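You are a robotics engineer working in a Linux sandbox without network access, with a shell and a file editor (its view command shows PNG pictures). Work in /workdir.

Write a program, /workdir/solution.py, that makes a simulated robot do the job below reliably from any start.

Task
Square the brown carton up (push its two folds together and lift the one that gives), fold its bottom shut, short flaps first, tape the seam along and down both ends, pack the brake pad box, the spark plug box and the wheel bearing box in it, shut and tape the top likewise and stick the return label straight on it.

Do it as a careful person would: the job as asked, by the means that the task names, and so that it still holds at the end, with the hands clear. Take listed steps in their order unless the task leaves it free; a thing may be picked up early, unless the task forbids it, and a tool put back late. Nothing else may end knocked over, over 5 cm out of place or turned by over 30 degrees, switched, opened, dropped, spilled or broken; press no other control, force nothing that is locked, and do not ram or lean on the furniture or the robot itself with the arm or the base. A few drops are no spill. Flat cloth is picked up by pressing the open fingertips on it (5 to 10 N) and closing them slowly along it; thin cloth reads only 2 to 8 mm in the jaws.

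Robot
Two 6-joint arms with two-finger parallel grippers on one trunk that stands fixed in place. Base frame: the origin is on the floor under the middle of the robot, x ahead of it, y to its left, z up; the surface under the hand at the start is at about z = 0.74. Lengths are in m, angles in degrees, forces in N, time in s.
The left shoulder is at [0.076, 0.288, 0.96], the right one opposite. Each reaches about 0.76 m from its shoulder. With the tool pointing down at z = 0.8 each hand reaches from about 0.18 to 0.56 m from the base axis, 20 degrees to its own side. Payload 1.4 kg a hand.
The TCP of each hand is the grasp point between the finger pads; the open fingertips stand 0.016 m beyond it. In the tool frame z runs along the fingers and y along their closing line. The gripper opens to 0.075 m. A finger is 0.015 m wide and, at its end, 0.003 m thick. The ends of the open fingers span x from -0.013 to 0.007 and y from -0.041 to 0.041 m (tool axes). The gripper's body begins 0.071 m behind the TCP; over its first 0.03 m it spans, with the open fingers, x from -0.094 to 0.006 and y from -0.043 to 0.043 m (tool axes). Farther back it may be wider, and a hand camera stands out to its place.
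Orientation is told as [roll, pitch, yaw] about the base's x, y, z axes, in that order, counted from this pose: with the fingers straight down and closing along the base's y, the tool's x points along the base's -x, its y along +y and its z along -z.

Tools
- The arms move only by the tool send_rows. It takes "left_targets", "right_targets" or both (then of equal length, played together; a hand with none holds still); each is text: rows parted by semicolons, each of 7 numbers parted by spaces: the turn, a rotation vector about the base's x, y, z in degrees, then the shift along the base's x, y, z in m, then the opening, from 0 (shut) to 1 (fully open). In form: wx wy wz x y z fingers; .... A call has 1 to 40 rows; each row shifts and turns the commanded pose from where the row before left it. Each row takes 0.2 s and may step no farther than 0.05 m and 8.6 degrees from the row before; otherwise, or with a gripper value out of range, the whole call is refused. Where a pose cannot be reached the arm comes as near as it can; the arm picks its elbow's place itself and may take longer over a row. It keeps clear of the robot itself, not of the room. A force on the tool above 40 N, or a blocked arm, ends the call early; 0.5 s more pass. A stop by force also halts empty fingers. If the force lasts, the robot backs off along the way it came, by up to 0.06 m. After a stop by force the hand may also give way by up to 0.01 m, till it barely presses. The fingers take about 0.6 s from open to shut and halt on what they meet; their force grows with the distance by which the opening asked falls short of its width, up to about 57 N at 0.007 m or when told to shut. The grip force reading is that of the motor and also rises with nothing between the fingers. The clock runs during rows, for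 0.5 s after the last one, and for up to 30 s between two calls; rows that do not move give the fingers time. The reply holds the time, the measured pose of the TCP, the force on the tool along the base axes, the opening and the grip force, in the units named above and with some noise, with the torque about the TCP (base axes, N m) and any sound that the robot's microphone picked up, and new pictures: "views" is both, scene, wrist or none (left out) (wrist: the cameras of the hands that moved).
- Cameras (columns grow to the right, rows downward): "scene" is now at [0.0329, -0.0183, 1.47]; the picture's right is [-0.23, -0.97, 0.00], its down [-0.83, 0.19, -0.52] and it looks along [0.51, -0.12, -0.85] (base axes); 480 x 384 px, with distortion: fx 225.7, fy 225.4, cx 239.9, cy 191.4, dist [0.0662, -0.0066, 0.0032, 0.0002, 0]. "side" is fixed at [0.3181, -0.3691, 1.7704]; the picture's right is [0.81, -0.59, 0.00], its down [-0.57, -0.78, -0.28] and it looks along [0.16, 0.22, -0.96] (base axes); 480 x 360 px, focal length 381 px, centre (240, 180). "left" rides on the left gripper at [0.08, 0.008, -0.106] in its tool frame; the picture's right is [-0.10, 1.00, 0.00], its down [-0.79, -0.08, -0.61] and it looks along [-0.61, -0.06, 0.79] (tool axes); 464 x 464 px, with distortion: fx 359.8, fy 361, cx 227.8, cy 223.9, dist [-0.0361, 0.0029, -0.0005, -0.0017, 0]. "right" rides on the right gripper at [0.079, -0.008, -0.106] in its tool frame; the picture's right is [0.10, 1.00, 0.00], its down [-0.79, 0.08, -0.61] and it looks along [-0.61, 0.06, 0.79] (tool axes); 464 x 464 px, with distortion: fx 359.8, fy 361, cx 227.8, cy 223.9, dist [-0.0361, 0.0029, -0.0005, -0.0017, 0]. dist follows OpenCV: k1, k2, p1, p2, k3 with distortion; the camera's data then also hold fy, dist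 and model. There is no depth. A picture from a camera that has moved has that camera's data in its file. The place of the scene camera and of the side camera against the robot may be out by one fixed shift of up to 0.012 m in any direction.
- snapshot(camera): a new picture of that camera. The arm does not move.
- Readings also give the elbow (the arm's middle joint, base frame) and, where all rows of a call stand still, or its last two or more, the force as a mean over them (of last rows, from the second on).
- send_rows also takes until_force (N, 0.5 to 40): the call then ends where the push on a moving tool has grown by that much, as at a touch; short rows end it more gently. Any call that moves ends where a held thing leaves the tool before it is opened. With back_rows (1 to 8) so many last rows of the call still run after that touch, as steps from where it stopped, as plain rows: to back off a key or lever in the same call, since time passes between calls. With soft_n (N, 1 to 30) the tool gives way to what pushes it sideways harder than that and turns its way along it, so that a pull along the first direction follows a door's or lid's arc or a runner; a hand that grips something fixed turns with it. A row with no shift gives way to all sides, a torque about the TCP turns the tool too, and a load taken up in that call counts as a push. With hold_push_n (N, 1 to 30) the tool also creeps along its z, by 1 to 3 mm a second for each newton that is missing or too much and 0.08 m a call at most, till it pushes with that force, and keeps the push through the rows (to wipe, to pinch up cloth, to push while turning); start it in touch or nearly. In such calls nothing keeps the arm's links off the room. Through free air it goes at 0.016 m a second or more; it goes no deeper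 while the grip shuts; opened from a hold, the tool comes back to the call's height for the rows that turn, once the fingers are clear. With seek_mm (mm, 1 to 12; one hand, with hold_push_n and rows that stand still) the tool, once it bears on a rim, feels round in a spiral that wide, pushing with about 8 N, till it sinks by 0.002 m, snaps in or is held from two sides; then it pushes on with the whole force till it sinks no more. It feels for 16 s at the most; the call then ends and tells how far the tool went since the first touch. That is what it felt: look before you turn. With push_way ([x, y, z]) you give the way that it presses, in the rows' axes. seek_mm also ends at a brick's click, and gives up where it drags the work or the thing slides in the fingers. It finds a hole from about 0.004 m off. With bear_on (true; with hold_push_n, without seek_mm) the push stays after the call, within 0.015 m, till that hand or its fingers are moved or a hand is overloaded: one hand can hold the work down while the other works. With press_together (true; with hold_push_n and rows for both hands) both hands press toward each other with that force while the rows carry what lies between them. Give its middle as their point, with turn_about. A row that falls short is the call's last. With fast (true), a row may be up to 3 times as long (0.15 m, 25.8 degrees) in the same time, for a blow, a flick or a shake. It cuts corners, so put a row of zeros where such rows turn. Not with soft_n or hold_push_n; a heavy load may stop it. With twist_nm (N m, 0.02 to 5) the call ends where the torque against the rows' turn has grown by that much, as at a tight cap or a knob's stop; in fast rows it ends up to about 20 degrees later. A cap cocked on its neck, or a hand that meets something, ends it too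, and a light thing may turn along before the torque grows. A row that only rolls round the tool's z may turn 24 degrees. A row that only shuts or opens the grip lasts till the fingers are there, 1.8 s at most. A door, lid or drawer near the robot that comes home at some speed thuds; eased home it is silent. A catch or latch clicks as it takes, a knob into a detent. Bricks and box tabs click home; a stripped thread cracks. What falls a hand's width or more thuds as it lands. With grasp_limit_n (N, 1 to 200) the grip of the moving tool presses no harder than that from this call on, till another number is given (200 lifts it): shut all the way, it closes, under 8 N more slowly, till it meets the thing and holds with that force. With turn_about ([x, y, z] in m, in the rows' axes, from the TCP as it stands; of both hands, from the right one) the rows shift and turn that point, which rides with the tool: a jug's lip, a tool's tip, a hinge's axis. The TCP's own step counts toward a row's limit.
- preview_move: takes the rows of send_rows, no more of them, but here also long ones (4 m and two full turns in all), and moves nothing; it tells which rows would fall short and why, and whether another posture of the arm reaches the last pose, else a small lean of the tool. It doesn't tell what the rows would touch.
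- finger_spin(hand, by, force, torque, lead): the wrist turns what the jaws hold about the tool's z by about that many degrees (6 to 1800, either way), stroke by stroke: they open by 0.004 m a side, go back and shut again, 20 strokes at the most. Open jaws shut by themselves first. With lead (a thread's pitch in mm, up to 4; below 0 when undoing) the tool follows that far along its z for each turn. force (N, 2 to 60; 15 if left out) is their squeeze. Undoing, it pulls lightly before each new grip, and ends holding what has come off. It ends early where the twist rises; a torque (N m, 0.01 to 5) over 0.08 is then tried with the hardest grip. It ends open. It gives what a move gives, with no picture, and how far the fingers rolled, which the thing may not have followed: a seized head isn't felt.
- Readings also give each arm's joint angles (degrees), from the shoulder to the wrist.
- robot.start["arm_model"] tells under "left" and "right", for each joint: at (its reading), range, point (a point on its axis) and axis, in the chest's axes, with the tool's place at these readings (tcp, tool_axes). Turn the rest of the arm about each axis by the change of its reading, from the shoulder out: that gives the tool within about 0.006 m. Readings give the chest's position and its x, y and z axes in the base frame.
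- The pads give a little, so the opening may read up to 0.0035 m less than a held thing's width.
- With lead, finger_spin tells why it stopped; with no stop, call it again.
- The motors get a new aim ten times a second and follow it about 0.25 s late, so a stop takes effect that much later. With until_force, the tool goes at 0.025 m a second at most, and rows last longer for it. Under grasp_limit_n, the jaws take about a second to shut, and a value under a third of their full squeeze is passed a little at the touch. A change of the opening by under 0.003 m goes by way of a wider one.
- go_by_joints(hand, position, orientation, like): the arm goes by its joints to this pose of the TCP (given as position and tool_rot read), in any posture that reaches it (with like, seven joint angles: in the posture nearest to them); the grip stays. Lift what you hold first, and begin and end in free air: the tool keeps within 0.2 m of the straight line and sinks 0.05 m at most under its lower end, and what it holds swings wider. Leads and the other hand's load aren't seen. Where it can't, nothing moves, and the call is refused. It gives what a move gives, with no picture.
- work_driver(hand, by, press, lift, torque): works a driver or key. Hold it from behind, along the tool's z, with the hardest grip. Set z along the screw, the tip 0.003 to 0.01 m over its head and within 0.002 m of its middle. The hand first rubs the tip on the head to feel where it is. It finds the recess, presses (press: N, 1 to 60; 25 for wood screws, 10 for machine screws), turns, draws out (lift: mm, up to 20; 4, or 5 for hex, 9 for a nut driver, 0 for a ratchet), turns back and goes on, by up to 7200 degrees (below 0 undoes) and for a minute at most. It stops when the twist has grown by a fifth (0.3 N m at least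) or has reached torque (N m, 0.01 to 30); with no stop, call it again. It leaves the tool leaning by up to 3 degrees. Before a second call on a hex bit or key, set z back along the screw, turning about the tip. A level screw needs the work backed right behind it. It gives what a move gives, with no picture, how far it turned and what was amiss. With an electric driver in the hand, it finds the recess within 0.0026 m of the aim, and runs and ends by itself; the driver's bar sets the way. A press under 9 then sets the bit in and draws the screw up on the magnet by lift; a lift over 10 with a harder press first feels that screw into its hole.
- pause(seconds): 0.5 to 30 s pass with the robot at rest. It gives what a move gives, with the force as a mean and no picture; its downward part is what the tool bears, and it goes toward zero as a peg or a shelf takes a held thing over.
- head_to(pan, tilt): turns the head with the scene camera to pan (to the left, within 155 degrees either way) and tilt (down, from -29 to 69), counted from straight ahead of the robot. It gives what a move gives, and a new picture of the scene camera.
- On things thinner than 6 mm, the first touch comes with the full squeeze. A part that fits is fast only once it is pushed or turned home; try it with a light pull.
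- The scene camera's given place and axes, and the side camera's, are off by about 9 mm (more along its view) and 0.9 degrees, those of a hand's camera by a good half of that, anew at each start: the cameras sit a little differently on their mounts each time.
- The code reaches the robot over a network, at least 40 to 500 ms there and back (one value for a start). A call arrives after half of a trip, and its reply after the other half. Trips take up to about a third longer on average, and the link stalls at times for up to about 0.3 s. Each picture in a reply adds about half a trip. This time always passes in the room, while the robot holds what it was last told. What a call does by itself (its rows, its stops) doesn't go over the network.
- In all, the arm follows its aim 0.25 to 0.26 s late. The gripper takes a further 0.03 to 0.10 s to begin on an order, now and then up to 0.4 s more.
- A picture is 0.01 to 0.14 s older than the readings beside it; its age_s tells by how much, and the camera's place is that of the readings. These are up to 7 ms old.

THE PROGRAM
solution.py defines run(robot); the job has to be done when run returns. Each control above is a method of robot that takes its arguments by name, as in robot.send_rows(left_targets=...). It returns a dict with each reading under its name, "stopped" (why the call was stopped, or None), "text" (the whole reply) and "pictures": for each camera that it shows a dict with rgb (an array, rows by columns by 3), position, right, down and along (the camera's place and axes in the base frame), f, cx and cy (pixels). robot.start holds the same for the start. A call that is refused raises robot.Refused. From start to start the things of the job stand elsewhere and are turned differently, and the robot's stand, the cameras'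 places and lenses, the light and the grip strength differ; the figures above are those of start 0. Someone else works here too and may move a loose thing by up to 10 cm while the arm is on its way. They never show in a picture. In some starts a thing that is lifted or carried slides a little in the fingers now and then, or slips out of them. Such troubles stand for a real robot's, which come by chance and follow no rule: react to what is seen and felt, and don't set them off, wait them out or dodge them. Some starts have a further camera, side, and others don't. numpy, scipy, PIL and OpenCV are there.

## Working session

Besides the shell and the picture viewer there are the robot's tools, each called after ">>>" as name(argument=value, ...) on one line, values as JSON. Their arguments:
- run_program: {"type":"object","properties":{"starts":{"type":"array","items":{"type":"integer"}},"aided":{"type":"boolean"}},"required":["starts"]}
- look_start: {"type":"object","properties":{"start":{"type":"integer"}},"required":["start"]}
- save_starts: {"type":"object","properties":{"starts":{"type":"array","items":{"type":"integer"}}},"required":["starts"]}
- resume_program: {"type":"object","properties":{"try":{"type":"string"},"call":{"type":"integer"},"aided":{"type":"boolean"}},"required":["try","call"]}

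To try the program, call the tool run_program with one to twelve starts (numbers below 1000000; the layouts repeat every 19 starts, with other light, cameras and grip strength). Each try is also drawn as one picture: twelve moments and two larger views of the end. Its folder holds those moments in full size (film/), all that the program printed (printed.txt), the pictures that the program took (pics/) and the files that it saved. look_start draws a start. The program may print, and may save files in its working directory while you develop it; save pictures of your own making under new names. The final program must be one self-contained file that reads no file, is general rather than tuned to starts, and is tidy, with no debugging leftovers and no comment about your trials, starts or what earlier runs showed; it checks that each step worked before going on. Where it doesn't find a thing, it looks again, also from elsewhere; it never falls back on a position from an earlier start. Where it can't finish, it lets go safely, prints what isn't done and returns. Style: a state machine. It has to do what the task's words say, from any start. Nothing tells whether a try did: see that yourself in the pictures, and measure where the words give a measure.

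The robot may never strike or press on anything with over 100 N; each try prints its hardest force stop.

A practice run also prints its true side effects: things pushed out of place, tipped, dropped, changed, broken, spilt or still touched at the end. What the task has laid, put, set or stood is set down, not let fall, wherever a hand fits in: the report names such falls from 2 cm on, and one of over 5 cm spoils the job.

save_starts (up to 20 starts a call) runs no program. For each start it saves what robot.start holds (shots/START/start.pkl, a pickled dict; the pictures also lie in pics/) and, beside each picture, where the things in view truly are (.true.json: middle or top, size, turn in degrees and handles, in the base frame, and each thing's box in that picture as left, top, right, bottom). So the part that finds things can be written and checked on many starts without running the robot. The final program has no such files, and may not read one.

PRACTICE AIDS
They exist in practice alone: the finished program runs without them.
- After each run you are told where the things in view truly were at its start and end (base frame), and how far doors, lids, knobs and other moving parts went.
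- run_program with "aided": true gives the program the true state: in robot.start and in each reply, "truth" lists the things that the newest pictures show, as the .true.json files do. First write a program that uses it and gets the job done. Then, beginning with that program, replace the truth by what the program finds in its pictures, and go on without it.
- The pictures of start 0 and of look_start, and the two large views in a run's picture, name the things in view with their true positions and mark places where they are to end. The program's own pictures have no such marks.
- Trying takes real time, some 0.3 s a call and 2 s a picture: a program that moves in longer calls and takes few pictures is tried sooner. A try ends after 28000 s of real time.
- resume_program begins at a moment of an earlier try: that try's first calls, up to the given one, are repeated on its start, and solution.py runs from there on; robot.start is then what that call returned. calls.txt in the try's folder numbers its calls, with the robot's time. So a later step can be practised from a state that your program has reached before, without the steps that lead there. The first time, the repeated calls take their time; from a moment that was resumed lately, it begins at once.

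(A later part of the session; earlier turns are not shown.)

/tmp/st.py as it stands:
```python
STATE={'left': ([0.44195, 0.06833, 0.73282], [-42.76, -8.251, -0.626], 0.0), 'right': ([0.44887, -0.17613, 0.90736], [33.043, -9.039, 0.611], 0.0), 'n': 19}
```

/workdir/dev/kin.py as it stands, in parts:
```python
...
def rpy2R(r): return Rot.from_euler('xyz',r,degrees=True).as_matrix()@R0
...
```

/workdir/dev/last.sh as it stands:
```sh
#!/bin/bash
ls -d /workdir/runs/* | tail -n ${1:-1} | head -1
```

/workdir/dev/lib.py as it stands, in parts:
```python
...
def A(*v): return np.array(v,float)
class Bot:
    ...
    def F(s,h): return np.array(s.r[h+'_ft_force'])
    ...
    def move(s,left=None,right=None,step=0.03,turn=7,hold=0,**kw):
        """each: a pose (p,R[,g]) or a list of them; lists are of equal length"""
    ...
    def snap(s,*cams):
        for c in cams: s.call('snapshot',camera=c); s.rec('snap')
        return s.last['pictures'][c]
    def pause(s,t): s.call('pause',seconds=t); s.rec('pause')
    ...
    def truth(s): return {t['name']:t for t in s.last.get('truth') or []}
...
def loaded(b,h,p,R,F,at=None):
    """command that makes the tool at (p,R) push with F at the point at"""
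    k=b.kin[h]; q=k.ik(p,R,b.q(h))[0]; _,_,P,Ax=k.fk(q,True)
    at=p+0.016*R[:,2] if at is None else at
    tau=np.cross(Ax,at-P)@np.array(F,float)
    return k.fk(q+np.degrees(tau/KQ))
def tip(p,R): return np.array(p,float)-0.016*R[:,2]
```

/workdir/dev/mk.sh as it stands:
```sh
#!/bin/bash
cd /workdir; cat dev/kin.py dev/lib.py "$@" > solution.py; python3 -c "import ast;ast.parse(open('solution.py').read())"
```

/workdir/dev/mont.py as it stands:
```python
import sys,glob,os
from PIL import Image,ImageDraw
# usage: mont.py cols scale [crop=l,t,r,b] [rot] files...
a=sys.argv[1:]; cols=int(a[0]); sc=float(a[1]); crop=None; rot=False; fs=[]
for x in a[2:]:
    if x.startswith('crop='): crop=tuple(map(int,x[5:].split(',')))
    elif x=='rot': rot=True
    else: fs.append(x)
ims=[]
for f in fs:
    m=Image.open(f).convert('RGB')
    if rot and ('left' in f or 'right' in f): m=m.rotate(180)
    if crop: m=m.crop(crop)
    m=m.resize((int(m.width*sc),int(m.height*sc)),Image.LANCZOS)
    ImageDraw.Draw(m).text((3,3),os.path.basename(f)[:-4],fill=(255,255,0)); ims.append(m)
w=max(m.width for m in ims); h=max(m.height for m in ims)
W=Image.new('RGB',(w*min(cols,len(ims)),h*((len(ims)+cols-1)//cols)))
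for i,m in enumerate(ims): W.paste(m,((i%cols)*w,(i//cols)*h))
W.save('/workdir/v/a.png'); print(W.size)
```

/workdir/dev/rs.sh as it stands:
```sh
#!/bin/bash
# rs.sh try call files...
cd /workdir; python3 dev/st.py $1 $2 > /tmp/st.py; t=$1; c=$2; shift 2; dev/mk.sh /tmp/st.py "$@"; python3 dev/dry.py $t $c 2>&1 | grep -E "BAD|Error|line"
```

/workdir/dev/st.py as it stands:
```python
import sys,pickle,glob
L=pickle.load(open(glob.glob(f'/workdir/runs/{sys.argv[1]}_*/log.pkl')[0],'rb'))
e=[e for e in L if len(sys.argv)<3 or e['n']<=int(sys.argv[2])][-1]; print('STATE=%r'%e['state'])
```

>>> resume_program(try="010_start14", call=19, aided=true)

```text
start 14: the program ran to its end; ended at 83 s after 16 calls; force stops 0; side effects: none; picture: runs/011_start14/film.png
truly, at the start (base frame, m): brown carton middle [0.46, -0.06, 0.742], turned -90.0 degrees; brake pad box middle [0.321, 0.267, 0.757], turned -93.0 degrees; brown carton inside top [0.415, -0.06, 0.828], turned -90.0 degrees; spark plug box middle [0.365, 0.119, 0.753], turned -65.0 degrees; wheel bearing box middle [0.545, 0.323, 0.752], turned 61.0 degrees; return label middle [0.585, 0.19, 0.815], turned -90.0 degrees; brown carton front bottom flap middle [0.366, -0.06, 0.742], turned to 0.0 degrees (shut 90.0, open 0.0); brown carton left bottom flap middle [0.37, -0.025, 0.749], turned to 0.0 degrees (shut 90.0, open 0.0); brown carton back bottom flap middle [0.366, -0.23, 0.752], turned to 0.0 degrees (shut 90.0, open 0.0); brown carton left wall middle [0.46, -0.025, 0.749], turned to 2.0 degrees (shut 90.0, open 0.0); brown carton back wall middle [0.46, -0.23, 0.752], turned to 178.0 degrees (shut 90.0, open 0.0); brown carton left top flap middle [0.55, -0.025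, 0.749], turned to 0.0 degrees (shut 90.0, open 0.0); brown carton front top flap middle [0.554, -0.06, 0.742], turned to 0.0 degrees (shut 90.0, open 0.0); label feeder middle [0.611, 0.19, 0.777], turned -90.0 degrees; brown carton back top flap middle [0.554, -0.23, 0.752], turned to 0.0 degrees (shut 90.0, open 0.0)
truly, at the end (base frame, m): brown carton middle [0.459, -0.067, 0.742], turned -89.0 degrees; brake pad box middle [0.321, 0.267, 0.757], turned -93.0 degrees; brown carton inside top [0.415, -0.068, 0.828], turned -89.0 degrees; spark plug box middle [0.365, 0.119, 0.753], turned -65.0 degrees; wheel bearing box middle [0.545, 0.323, 0.752], turned 61.0 degrees; return label middle [0.585, 0.19, 0.815], turned -90.0 degrees; brown carton left wall middle [0.459, -0.025, 0.779], turned to 23.0 degrees (shut 90.0, open 0.0); brown carton left bottom flap middle [0.369, -0.026, 0.779], turned to 0.0 degrees (shut 90.0, open 0.0); brown carton right wall middle [0.462, -0.266, 0.775], turned to 23.0 degrees (shut 90.0, open 0.0); brown carton left top flap middle [0.549, -0.024, 0.779], turned to 0.0 degrees (shut 90.0, open 0.0); brown carton back wall middle [0.461, -0.224, 0.812], turned to 157.0 degrees (shut 90.0, open 0.0); brown carton front bottom flap middle [0.365, -0.068, 0.742], turned to 0.0 degrees (shut 90.0, open 0.0); brown carton right bottom flap middle [0.372, -0.267, 0.775], turned to -0.0 degrees (shut 90.0, open 0.0); brown carton back bottom flap middle [0.367, -0.225, 0.812], turned to 0.0 degrees (shut 90.0, open 0.0); brown carton front top flap middle [0.553, -0.066, 0.742], turned to 0.1 degrees (shut 90.0, open 0.0); brown carton right top flap middle [0.552, -0.265, 0.775], turned to -0.0 degrees (shut 90.0, open 0.0)
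truly, parts that move: brown carton front bottom flap turns from 90 (shut) to 0 (open) degrees: 0 at the start, 0 to 0 on the way, 0 at the end; brown carton left bottom flap turns from 90 (shut) to 0 (open) degrees: 0 at the start, 0 to 0 on the way, 0 at the end; brown carton back bottom flap turns from 90 (shut) to 0 (open) degrees: 0 at the start, 0 to 0 on the way, 0 at the end; brown carton left wall turns from 90 (shut) to 0 (open) degrees: 2 at the start, 2 to 92.2 on the way, 23 at the end; brown carton back wall turns from 90 (shut) to 0 (open) degrees: 178 at the start, 87.8 to 178 on the way, 157 at the end; brown carton left top flap turns from 90 (shut) to 0 (open) degrees: 0 at the start, 0 to 0 on the way, 0 at the end; brown carton front top flap turns from 90 (shut) to 0 (open) degrees: 0 at the start, 0 to 0.1 on the way, 0.1 at the end; brown carton back top flap turns from 90 (shut) to 0 (open) degrees: 0 at the start, 0 to 0 on the way, 0 at the end
22 free Fl [ 0. -1.  2.] Fr [-2.  2. -2.] p [0.4496, -0.3459, 0.9107] [0.459, -0.07, 0.742] -90.0 0 33.2 
24 free Fl [-0. -0.  2.] Fr [-2.  2. -0.] p [0.4475, -0.3463, 0.9111] [0.459, -0.07, 0.742] -90.0 0 33.2 
26 60 Fl [ 1. -0.  3.] Fr [ 1.  0. -0.] p [0.4494, -0.2624, 0.8616] [0.459, -0.067, 0.742] -89.0 0 23.0 
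27 90 Fl [-1. -1.  3.] Fr [ 2. -1.  0.] p [0.4476, -0.1941, 0.8833] [0.459, -0.067, 0.742] -89.0 0 23.0 
28 105 Fl [ 1. -1.  3.] Fr [ 2. -0.  1.] p [0.4478, -0.1569, 0.8802] [0.459, -0.067, 0.742] -89.0 0 23.0 
29 120 Fl [-0. -2.  4.] Fr [ 0. -1.  0.] p [0.4509, -0.1243, 0.8773] [0.459, -0.067, 0.742] -89.0 0 23.0 
30 130 Fl [-1. -2.  3.] Fr [ 1. -0. -0.] p [0.4518, -0.1045, 0.8657] [0.459, -0.067, 0.742] -89.0 0 23.0 
33 free Fl [-1. -1.  2.] Fr [-2.  1. -1.] p [0.4503, -0.355, 0.8888] [0.459, -0.067, 0.742] -89.0 0 23.0 
35 free Fl [-2. -2.  3.] Fr [-2.  1.  0.] p [0.4483, -0.3551, 0.889] [0.459, -0.067, 0.742] -89.0 0 23.0
```

```bash
cd /workdir; cat > dev/x4.py <<'EOF'
def run(robot):
    b=Bot(robot,STATE); b.show=lambda h:None
    def T(tag):
        t=b.truth(); c=t.get('brown carton',{}); w=t.get('brown carton left wall',t.get('brown carton right wall',{}))
        print(b.n,tag,'Fl',b.F('left').round(),'Fr',b.F('right').round(),'p',b.r['right_position'],c.get('centre'),c.get('yaw'),c.get('tilt'),w.get('now'),b.r['stopped'] or '')
    def go(th,tau,rl,rr=None,rad=0.16):
        t=math.radians(th); Rl=rpy2R([rl,-10,0]); Rr=rpy2R([rr or 14+min(th-25,60)*0.3,-10,0])
        pl=tip(A(0.455,0.057,0.738),Rl); pr=tip(A(0.455,-0.19-rad*math.cos(t),0.738+rad*math.sin(t)),Rr)
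        d=A(0,0.24+0.17*math.cos(t),-0.17*math.sin(t)); L=np.linalg.norm(d); F=d/L*tau*L/(0.24*0.17*math.sin(t))
        return dict(left=loaded(b,'left',pl,Rl,(0,-F[1]*0.8,-5)),right=loaded(b,'right',pr,Rr,F))
    for th,tau,rl in[(100,.4,-55),(110,.4,-60),(120,.4,-62)]:
        b.move(**go(th,tau,rl,25,0.15),step=0.012,turn=3,hold=2,views='scene'); T('%d'%th)
    p,R=b.cmd['left']; b.move(left=(p+A(-0.03,0.12,0.06),R),views='scene'); T('left away')
    for th in (130,140,150,140,130,120,110,100,90,80,70):
        b.move(right=go(th,0.2 if th>=130 else 0.0,-60,25,0.15)['right'],step=0.012,turn=3,hold=2,views='scene'); T('%d'%th)
    b.pause(10); b.snap('side'); T('free')
EOF
dev/rs.sh 010 19 dev/x4.py
```

```text
(no output)
```

>>> resume_program(try="010_start14", call=19, aided=true)

```text
start 14: the program ran to its end; ended at 79 s after 17 calls; force stops 0; side effects: none; picture: runs/012_start14/film.png
truly, at the start (base frame, m): brown carton middle [0.46, -0.06, 0.742], turned -90.0 degrees; brake pad box middle [0.321, 0.267, 0.757], turned -93.0 degrees; brown carton inside top [0.415, -0.06, 0.828], turned -90.0 degrees; spark plug box middle [0.365, 0.119, 0.753], turned -65.0 degrees; wheel bearing box middle [0.545, 0.323, 0.752], turned 61.0 degrees; return label middle [0.585, 0.19, 0.815], turned -90.0 degrees; brown carton front bottom flap middle [0.366, -0.06, 0.742], turned to 0.0 degrees (shut 90.0, open 0.0); brown carton left bottom flap middle [0.37, -0.025, 0.749], turned to 0.0 degrees (shut 90.0, open 0.0); brown carton back bottom flap middle [0.366, -0.23, 0.752], turned to 0.0 degrees (shut 90.0, open 0.0); brown carton left wall middle [0.46, -0.025, 0.749], turned to 2.0 degrees (shut 90.0, open 0.0); brown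 carton back wall middle [0.46, -0.23, 0.752], turned to 178.0 degrees (shut 90.0, open 0.0); brown carton left top flap middle [0.55, -0.025, 0.749], turned to 0.0 degrees (shut 90.0, open 0.0); brown carton front top flap middle [0.554, -0.06, 0.742], turned to 0.0 degrees (shut 90.0, open 0.0); label feeder middle [0.611, 0.19, 0.777], turned -90.0 degrees; brown carton back top flap middle [0.554, -0.23, 0.752], turned to 0.0 degrees (shut 90.0, open 0.0)
truly, at the end (base frame, m): brown carton middle [0.443, -0.035, 0.742], turned -94.0 degrees; brake pad box middle [0.313, 0.295, 0.757], turned -92.0 degrees; spark plug box middle [0.365, 0.164, 0.753], turned -75.0 degrees; wheel bearing box middle [0.545, 0.323, 0.752], turned 61.0 degrees; return label middle [0.585, 0.19, 0.815], turned -90.0 degrees; brown carton right wall middle [0.435, -0.162, 0.828], turned to 85.8 degrees (shut 90.0, open 0.0); brown carton right top flap middle [0.525, -0.168, 0.828], turned to -0.0 degrees (shut 90.0, open 0.0); brown carton left bottom flap middle [0.361, 0.086, 0.829], turned to 1.3 degrees (shut 90.0, open 0.0); brown carton left wall middle [0.451, 0.081, 0.829], turned to 85.8 degrees (shut 90.0, open 0.0); brown carton right bottom flap middle [0.346, -0.157, 0.828], turned to -0.0 degrees (shut 90.0, open 0.0); brown carton left top flap middle [0.54, 0.074, 0.829], turned to 1.2 degrees (shut 90.0, open 0.0); brown carton back wall middle [0.443, -0.047, 0.915], turned to 94.2 degrees (shut 90.0, open 0.0); label feeder middle [0.611, 0.19, 0.777], turned -90.0 degrees; brown carton back top flap middle [0.536, -0.053, 0.916], turned to -1.3 degrees (shut 90.0, open 0.0); brown carton back bottom flap middle [0.349, -0.041, 0.915], turned to 0.0 degrees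 (shut 90.0, open 0.0); brown carton front bottom flap middle [0.35, -0.029, 0.742], turned to 0.7 degrees (shut 90.0, open 0.0)
truly, parts that move: brown carton front bottom flap turns from 90 (shut) to 0 (open) degrees: 0 at the start, 0 to 0.7 on the way, 0.7 at the end; brown carton left bottom flap turns from 90 (shut) to 0 (open) degrees: 0 at the start, 0 to 1.4 on the way, 1.3 at the end; brown carton back bottom flap turns from 90 (shut) to 0 (open) degrees: 0 at the start, 0 to 0 on the way, 0 at the end; brown carton left wall turns from 90 (shut) to 0 (open) degrees: 2 at the start, 2 to 135 on the way, 85.8 at the end; brown carton back wall turns from 90 (shut) to 0 (open) degrees: 178 at the start, 45 to 178 on the way, 94.2 at the end; brown carton left top flap turns from 90 (shut) to 0 (open) degrees: 0 at the start, 0 to 8.2 on the way, 1.2 at the end; brown carton front top flap turns from 90 (shut) to 0 (open) degrees: 0 at the start, 0 to 0 on the way, 0 at the end; brown carton back top flap turns from 90 (shut) to 0 (open) degrees: 0 at the start, -4.5 to 0 on the way, -1.3 at the end
20 100 Fl [1. 0. 2.] Fr [ 2. -1. -1.] p [0.447, -0.1712, 0.89] [0.457, -0.065, 0.75] -91.0 3 99.0 
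21 110 Fl [ 0. -1.  4.] Fr [ 1. -1.  1.] p [0.4481, -0.147, 0.8897] [0.456, -0.065, 0.744] -91.0 1 110.9 
22 120 Fl [ 0. -0.  3.] Fr [-0. -1.  1.] p [0.4529, -0.1227, 0.8892] [0.458, -0.064, 0.749] -91.0 1 119.7 
23 left away Fl [-0.  0. -1.] Fr [ 1. -1.  2.] p [0.4528, -0.1206, 0.8892] [0.459, -0.04, 0.742] -86.0 0 110.9 
24 130 Fl [ 0.  0. -1.] Fr [ 0. -2.  2.] p [0.4529, -0.1028, 0.876] [0.448, -0.019, 0.742] -90.0 0 111.4 
25 140 Fl [ 1.  1. -1.] Fr [-1. -3.  3.] p [0.4493, -0.0877, 0.8617] [0.444, -0.026, 0.744] -92.0 1 124.4 
26 150 Fl [ 1.  0. -1.] Fr [-2. -6.  9.] p [0.4466, -0.0781, 0.8494] [0.442, -0.033, 0.747] -93.0 2 135.0 
27 140 Fl [ 0.  0. -1.] Fr [-2. -2.  4.] p [0.4475, -0.0801, 0.8509] [0.442, -0.033, 0.747] -93.0 2 135.0 
28 130 Fl [-1. -0. -1.] Fr [ 1.  0. -1.] p [0.4499, -0.0958, 0.8561] [0.444, -0.035, 0.742] -94.0 1 127.2 
29 120 Fl [ 1. -0. -1.] Fr [ 1.  0. -1.] p [0.45, -0.1216, 0.8683] [0.443, -0.035, 0.742] -94.0 0 112.8 
30 110 Fl [-0.  0. -1.] Fr [ 1. -0. -2.] p [0.4487, -0.1459, 0.8782] [0.443, -0.035, 0.742] -94.0 0 100.0 
31 100 Fl [-0. -0. -1.] Fr [ 1.  0. -1.] p [0.4481, -0.1706, 0.8848] [0.443, -0.035, 0.742] -94.0 0 88.3 
32 90 Fl [-0.  1. -1.] Fr [ 0.  0. -1.] p [0.4491, -0.1958, 0.8881] [0.443, -0.035, 0.742] -94.0 0 85.8 
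33 80 Fl [ 1.  1. -1.] Fr [ 1.  1. -0.] p [0.451, -0.2222, 0.8882] [0.443, -0.035, 0.742] -94.0 0 85.8 
34 70 Fl [ 0.  0. -2.] Fr [-0.  1. -0.] p [0.4512, -0.2467, 0.8876] [0.443, -0.035, 0.742] -94.0 0 85.8 
36 free Fl [ 0.  0. -1.] Fr [-1.  1. -1.] p [0.452, -0.2478, 0.8882] [0.443, -0.035, 0.742] -94.0 0 85.8
```

```bash
cd /workdir; P=$(dev/last.sh); python3 dev/mont.py 4 1.4 crop=100,60,400,280 $P/c02[0234679]_scene.png $P/c034_scene.png
```

```text
(1680, 616)
```

View /workdir/v/a.png

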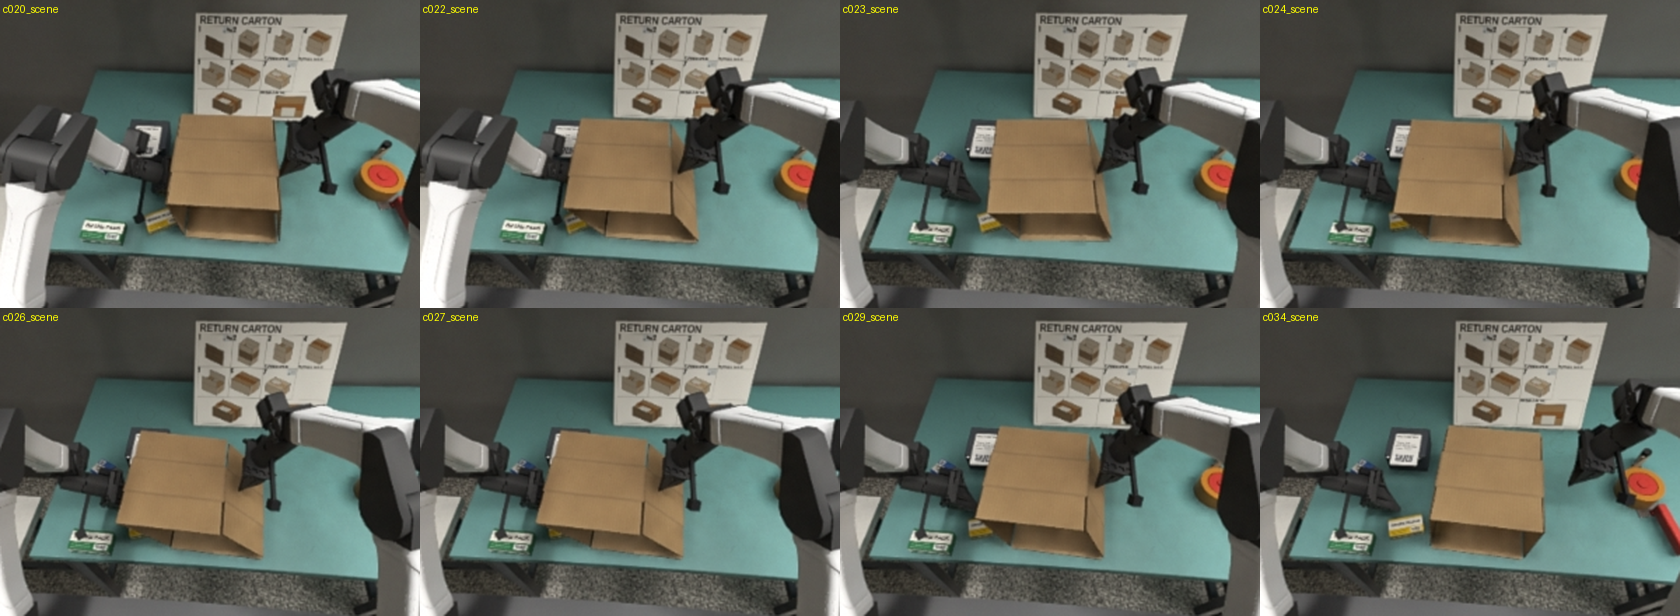

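```bash
cd /workdir
cat > dev/cam.py <<'EOF'
class Cam:
    def __init__(s,p):
        s.rgb=p.get('rgb'); s.p=np.array(p['position'],float)
        u,_,vt=np.linalg.svd(np.array([p['right'],p['down'],p['along']],float)); s.R=u@vt
        s.f=np.array([p['f'],p.get('fy',p['f'])]); s.c=np.array([p['cx'],p['cy']]); s.k=np.array(p.get('dist',[0]*5),float)
    def proj(s,P):
        v=(np.asarray(P,float)-s.p)@s.R.T; z=np.maximum(v[...,2],1e-3); x=v[...,0]/z; y=v[...,1]/z; r=x*x+y*y; k=s.k
        d=1+k[0]*r+k[1]*r*r+k[4]*r**3
        return np.stack([x*d+2*k[2]*x*y+k[3]*(r+2*x*x),y*d+k[2]*(r+2*y*y)+2*k[3]*x*y],-1)*s.f+s.c
    def ray(s,uv):
        uv=np.asarray(uv,float); K=np.array([[s.f[0],0,s.c[0]],[0,s.f[1],s.c[1]],[0,0,1]])
        n=cv2.undistortPoints(uv.reshape(-1,1,2),K,s.k).reshape(-1,2)
        return (np.c_[n,np.ones(len(n))]@s.R).reshape(*uv.shape[:-1],3)
    def hit(s,uv,z):
        d=s.ray(uv); return s.p+d*((z-s.p[2])/d[...,2:3])
    def plan(s,o,ex,ey,n,m):
        i,j=np.mgrid[0:n,0:m]; uv=s.proj(np.asarray(o)+i[...,None]*np.asarray(ex)+j[...,None]*np.asarray(ey)).astype(np.float32)
        return cv2.remap(s.rgb,uv[...,0],uv[...,1],cv2.INTER_CUBIC)
EOF
sed -i 's#dev/kin.py dev/lib.py#dev/kin.py dev/cam.py dev/lib.py#' dev/mk.sh
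cat > dev/off.py <<'EOF'
import pickle,glob,json
exec(open('/workdir/dev/kin.py').read()); exec(open('/workdir/dev/cam.py').read())
np.set_printoptions(precision=4,suppress=True,linewidth=200)
def shot(i,c): return Cam(pickle.load(open(f'/workdir/shots/{i}/start.pkl','rb'))['pictures'][c])
def rundir(t): return glob.glob(f'/workdir/runs/{int(t):03d}_*')[0]
def entry(t,n): return [e for e in pickle.load(open(rundir(t)+'/log.pkl','rb')) if e['n']==n][0]
def pic(t,n,c): return Cam(dict(entry(t,n)['pics'][c],rgb=cv2.imread(rundir(t)+'/c%03d_%s.png'%(n,c))[:,:,::-1].copy()))
def save(ims,cols=9,name='a'):
    h=max(m.shape[0] for m in ims); w=max(m.shape[1] for m in ims); cols=min(cols,len(ims)); W=np.zeros((h*((len(ims)+cols-1)//cols),w*cols,3),np.uint8)
    for i,m in enumerate(ims): W[i//cols*h:i//cols*h+m.shape[0],i%cols*w:i%cols*w+m.shape[1]]=m
    cv2.imwrite(f'/workdir/v/{name}.png',W[:,:,::-1])
EOF
python3 - <<'EOF'
exec(open('/workdir/dev/off.py').read())
ims=[]
for i in (4,6,8):
    c=shot(i,'side'); r=c.rgb.astype(int); m=((r[...,0]>1.7*r[...,1])&(r[...,0]>90)).astype(np.uint8)
    n,l,st,ce=cv2.connectedComponentsWithStats(m); o=np.argsort(-st[1:,4])[:2]+1
    o=sorted(o,key=lambda k:np.linalg.cond(np.cov(np.argwhere(l==k).T))); hub=c.hit(ce[o[0]],0.798); han=c.hit(ce[o[1]],0.785)
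    P=c.hit(np.argwhere(l==o[1])[:,::-1].astype(float),0.785)[:,:2]; u=np.linalg.svd(P-P.mean(0))[2][0]; u=np.r_[u,0]; u*=np.sign(u@(hub-han)); v=np.cross([0,0,1],u)
    s=0.0005; im=c.plan(hub+0.15*u+0.1*v-[0,0,0.004],-u*s,-v*s,720,440).copy()
    for k in range(0,720,40): im[k,::4]=255
    for k in range(0,440,40): im[::4,k]=255
    ims.append(im); print(hub,u,c.p)
save(ims)
EOF
```

```text
[ 0.4398 -0.5269  0.798 ] [ 0.9985 -0.0541 -0.    ] [ 0.2425 -0.2592  1.7675]
[ 0.5093 -0.5088  0.798 ] [ 0.986   0.1667 -0.    ] [ 0.304  -0.1887  1.8176]
[ 0.6059 -0.4548  0.798 ] [ 0.9745 -0.2242  0.    ] [0.6256 0.1567 1.7536]
```

View /workdir/v/a.png

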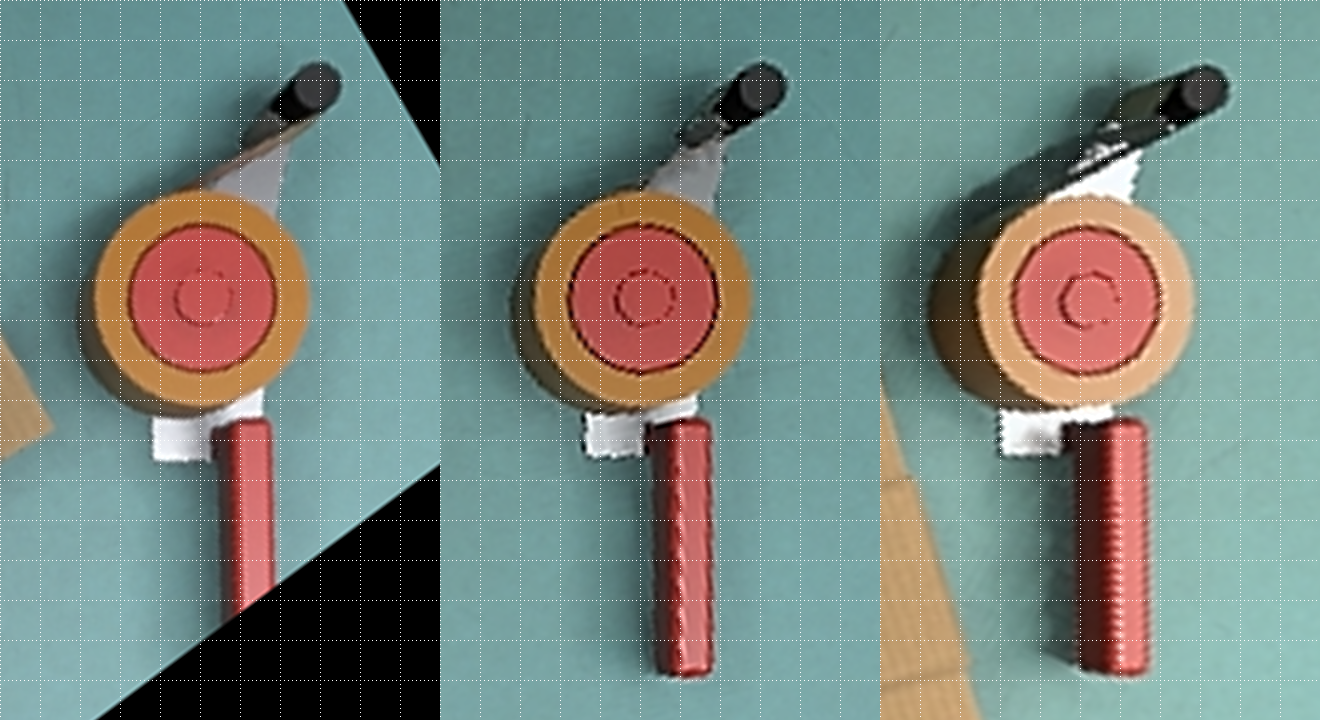

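```bash
cd /workdir; python3 - <<'EOF'
exec(open('/workdir/dev/off.py').read())
def jp(f):
    d=json.load(open(f+'.json')); d['rgb']=cv2.imread(f+'.png')[:,:,::-1].copy(); return Cam(d)
a=np.radians(10); u=np.array([np.cos(a),np.sin(a),0]); v=np.cross([0,0,1],u); hub=np.array([0.484,-0.631,0.794])+0.0365*u+0.0085*v
ims=[]
for c in [jp('runs/002_start3/pics/012_right'),jp('runs/002_start3/pics/016_right'),pic(4,2,'right'),pic(4,3,'right')]:
    s=0.00025; im=c.plan(hub+0.16*u+0.02*v,-u*s,-v*s,520,440).copy()
    for k in range(0,520,40): im[k,::4]=255
    for k in range(0,440,40): im[::4,k]=255
    ims.append(np.clip(255*(im/255.)**0.6,0,255).astype(np.uint8))
save(ims)
EOF
```

```text
(no output)
```

View /workdir/v/a.png

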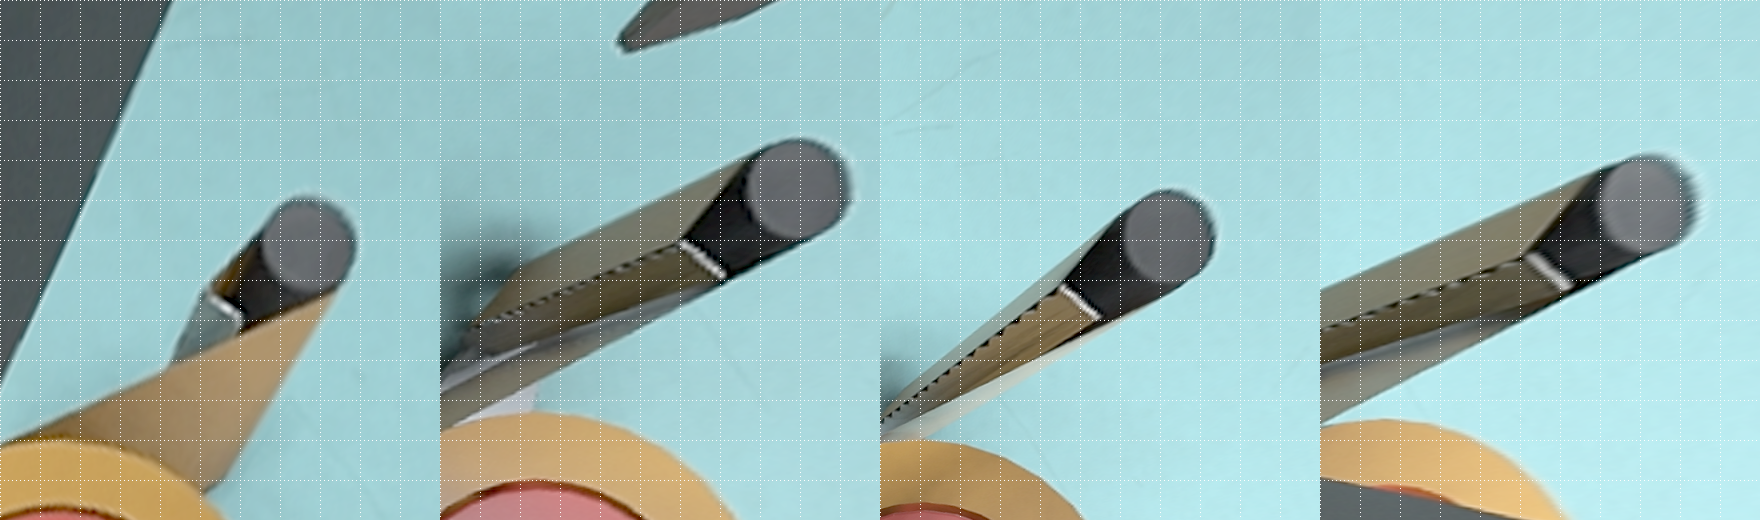

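```bash
cd /workdir; ls; ls dev runs
```

```text
dev
pics
runs
shots
solution.py
start0
v
dev:
cam.py
dry.py
kin.py
last.sh
lib.py
mk.sh
mont.py
off.py
rs.sh
st.py
x0.py
x1.py
x2.py
x3.py
x4.py

runs:
002_start3
003_start3
004_start3
005_start3
006_start3
007_start3
008_start14
009_start14
010_start14
011_start14
012_start14
```

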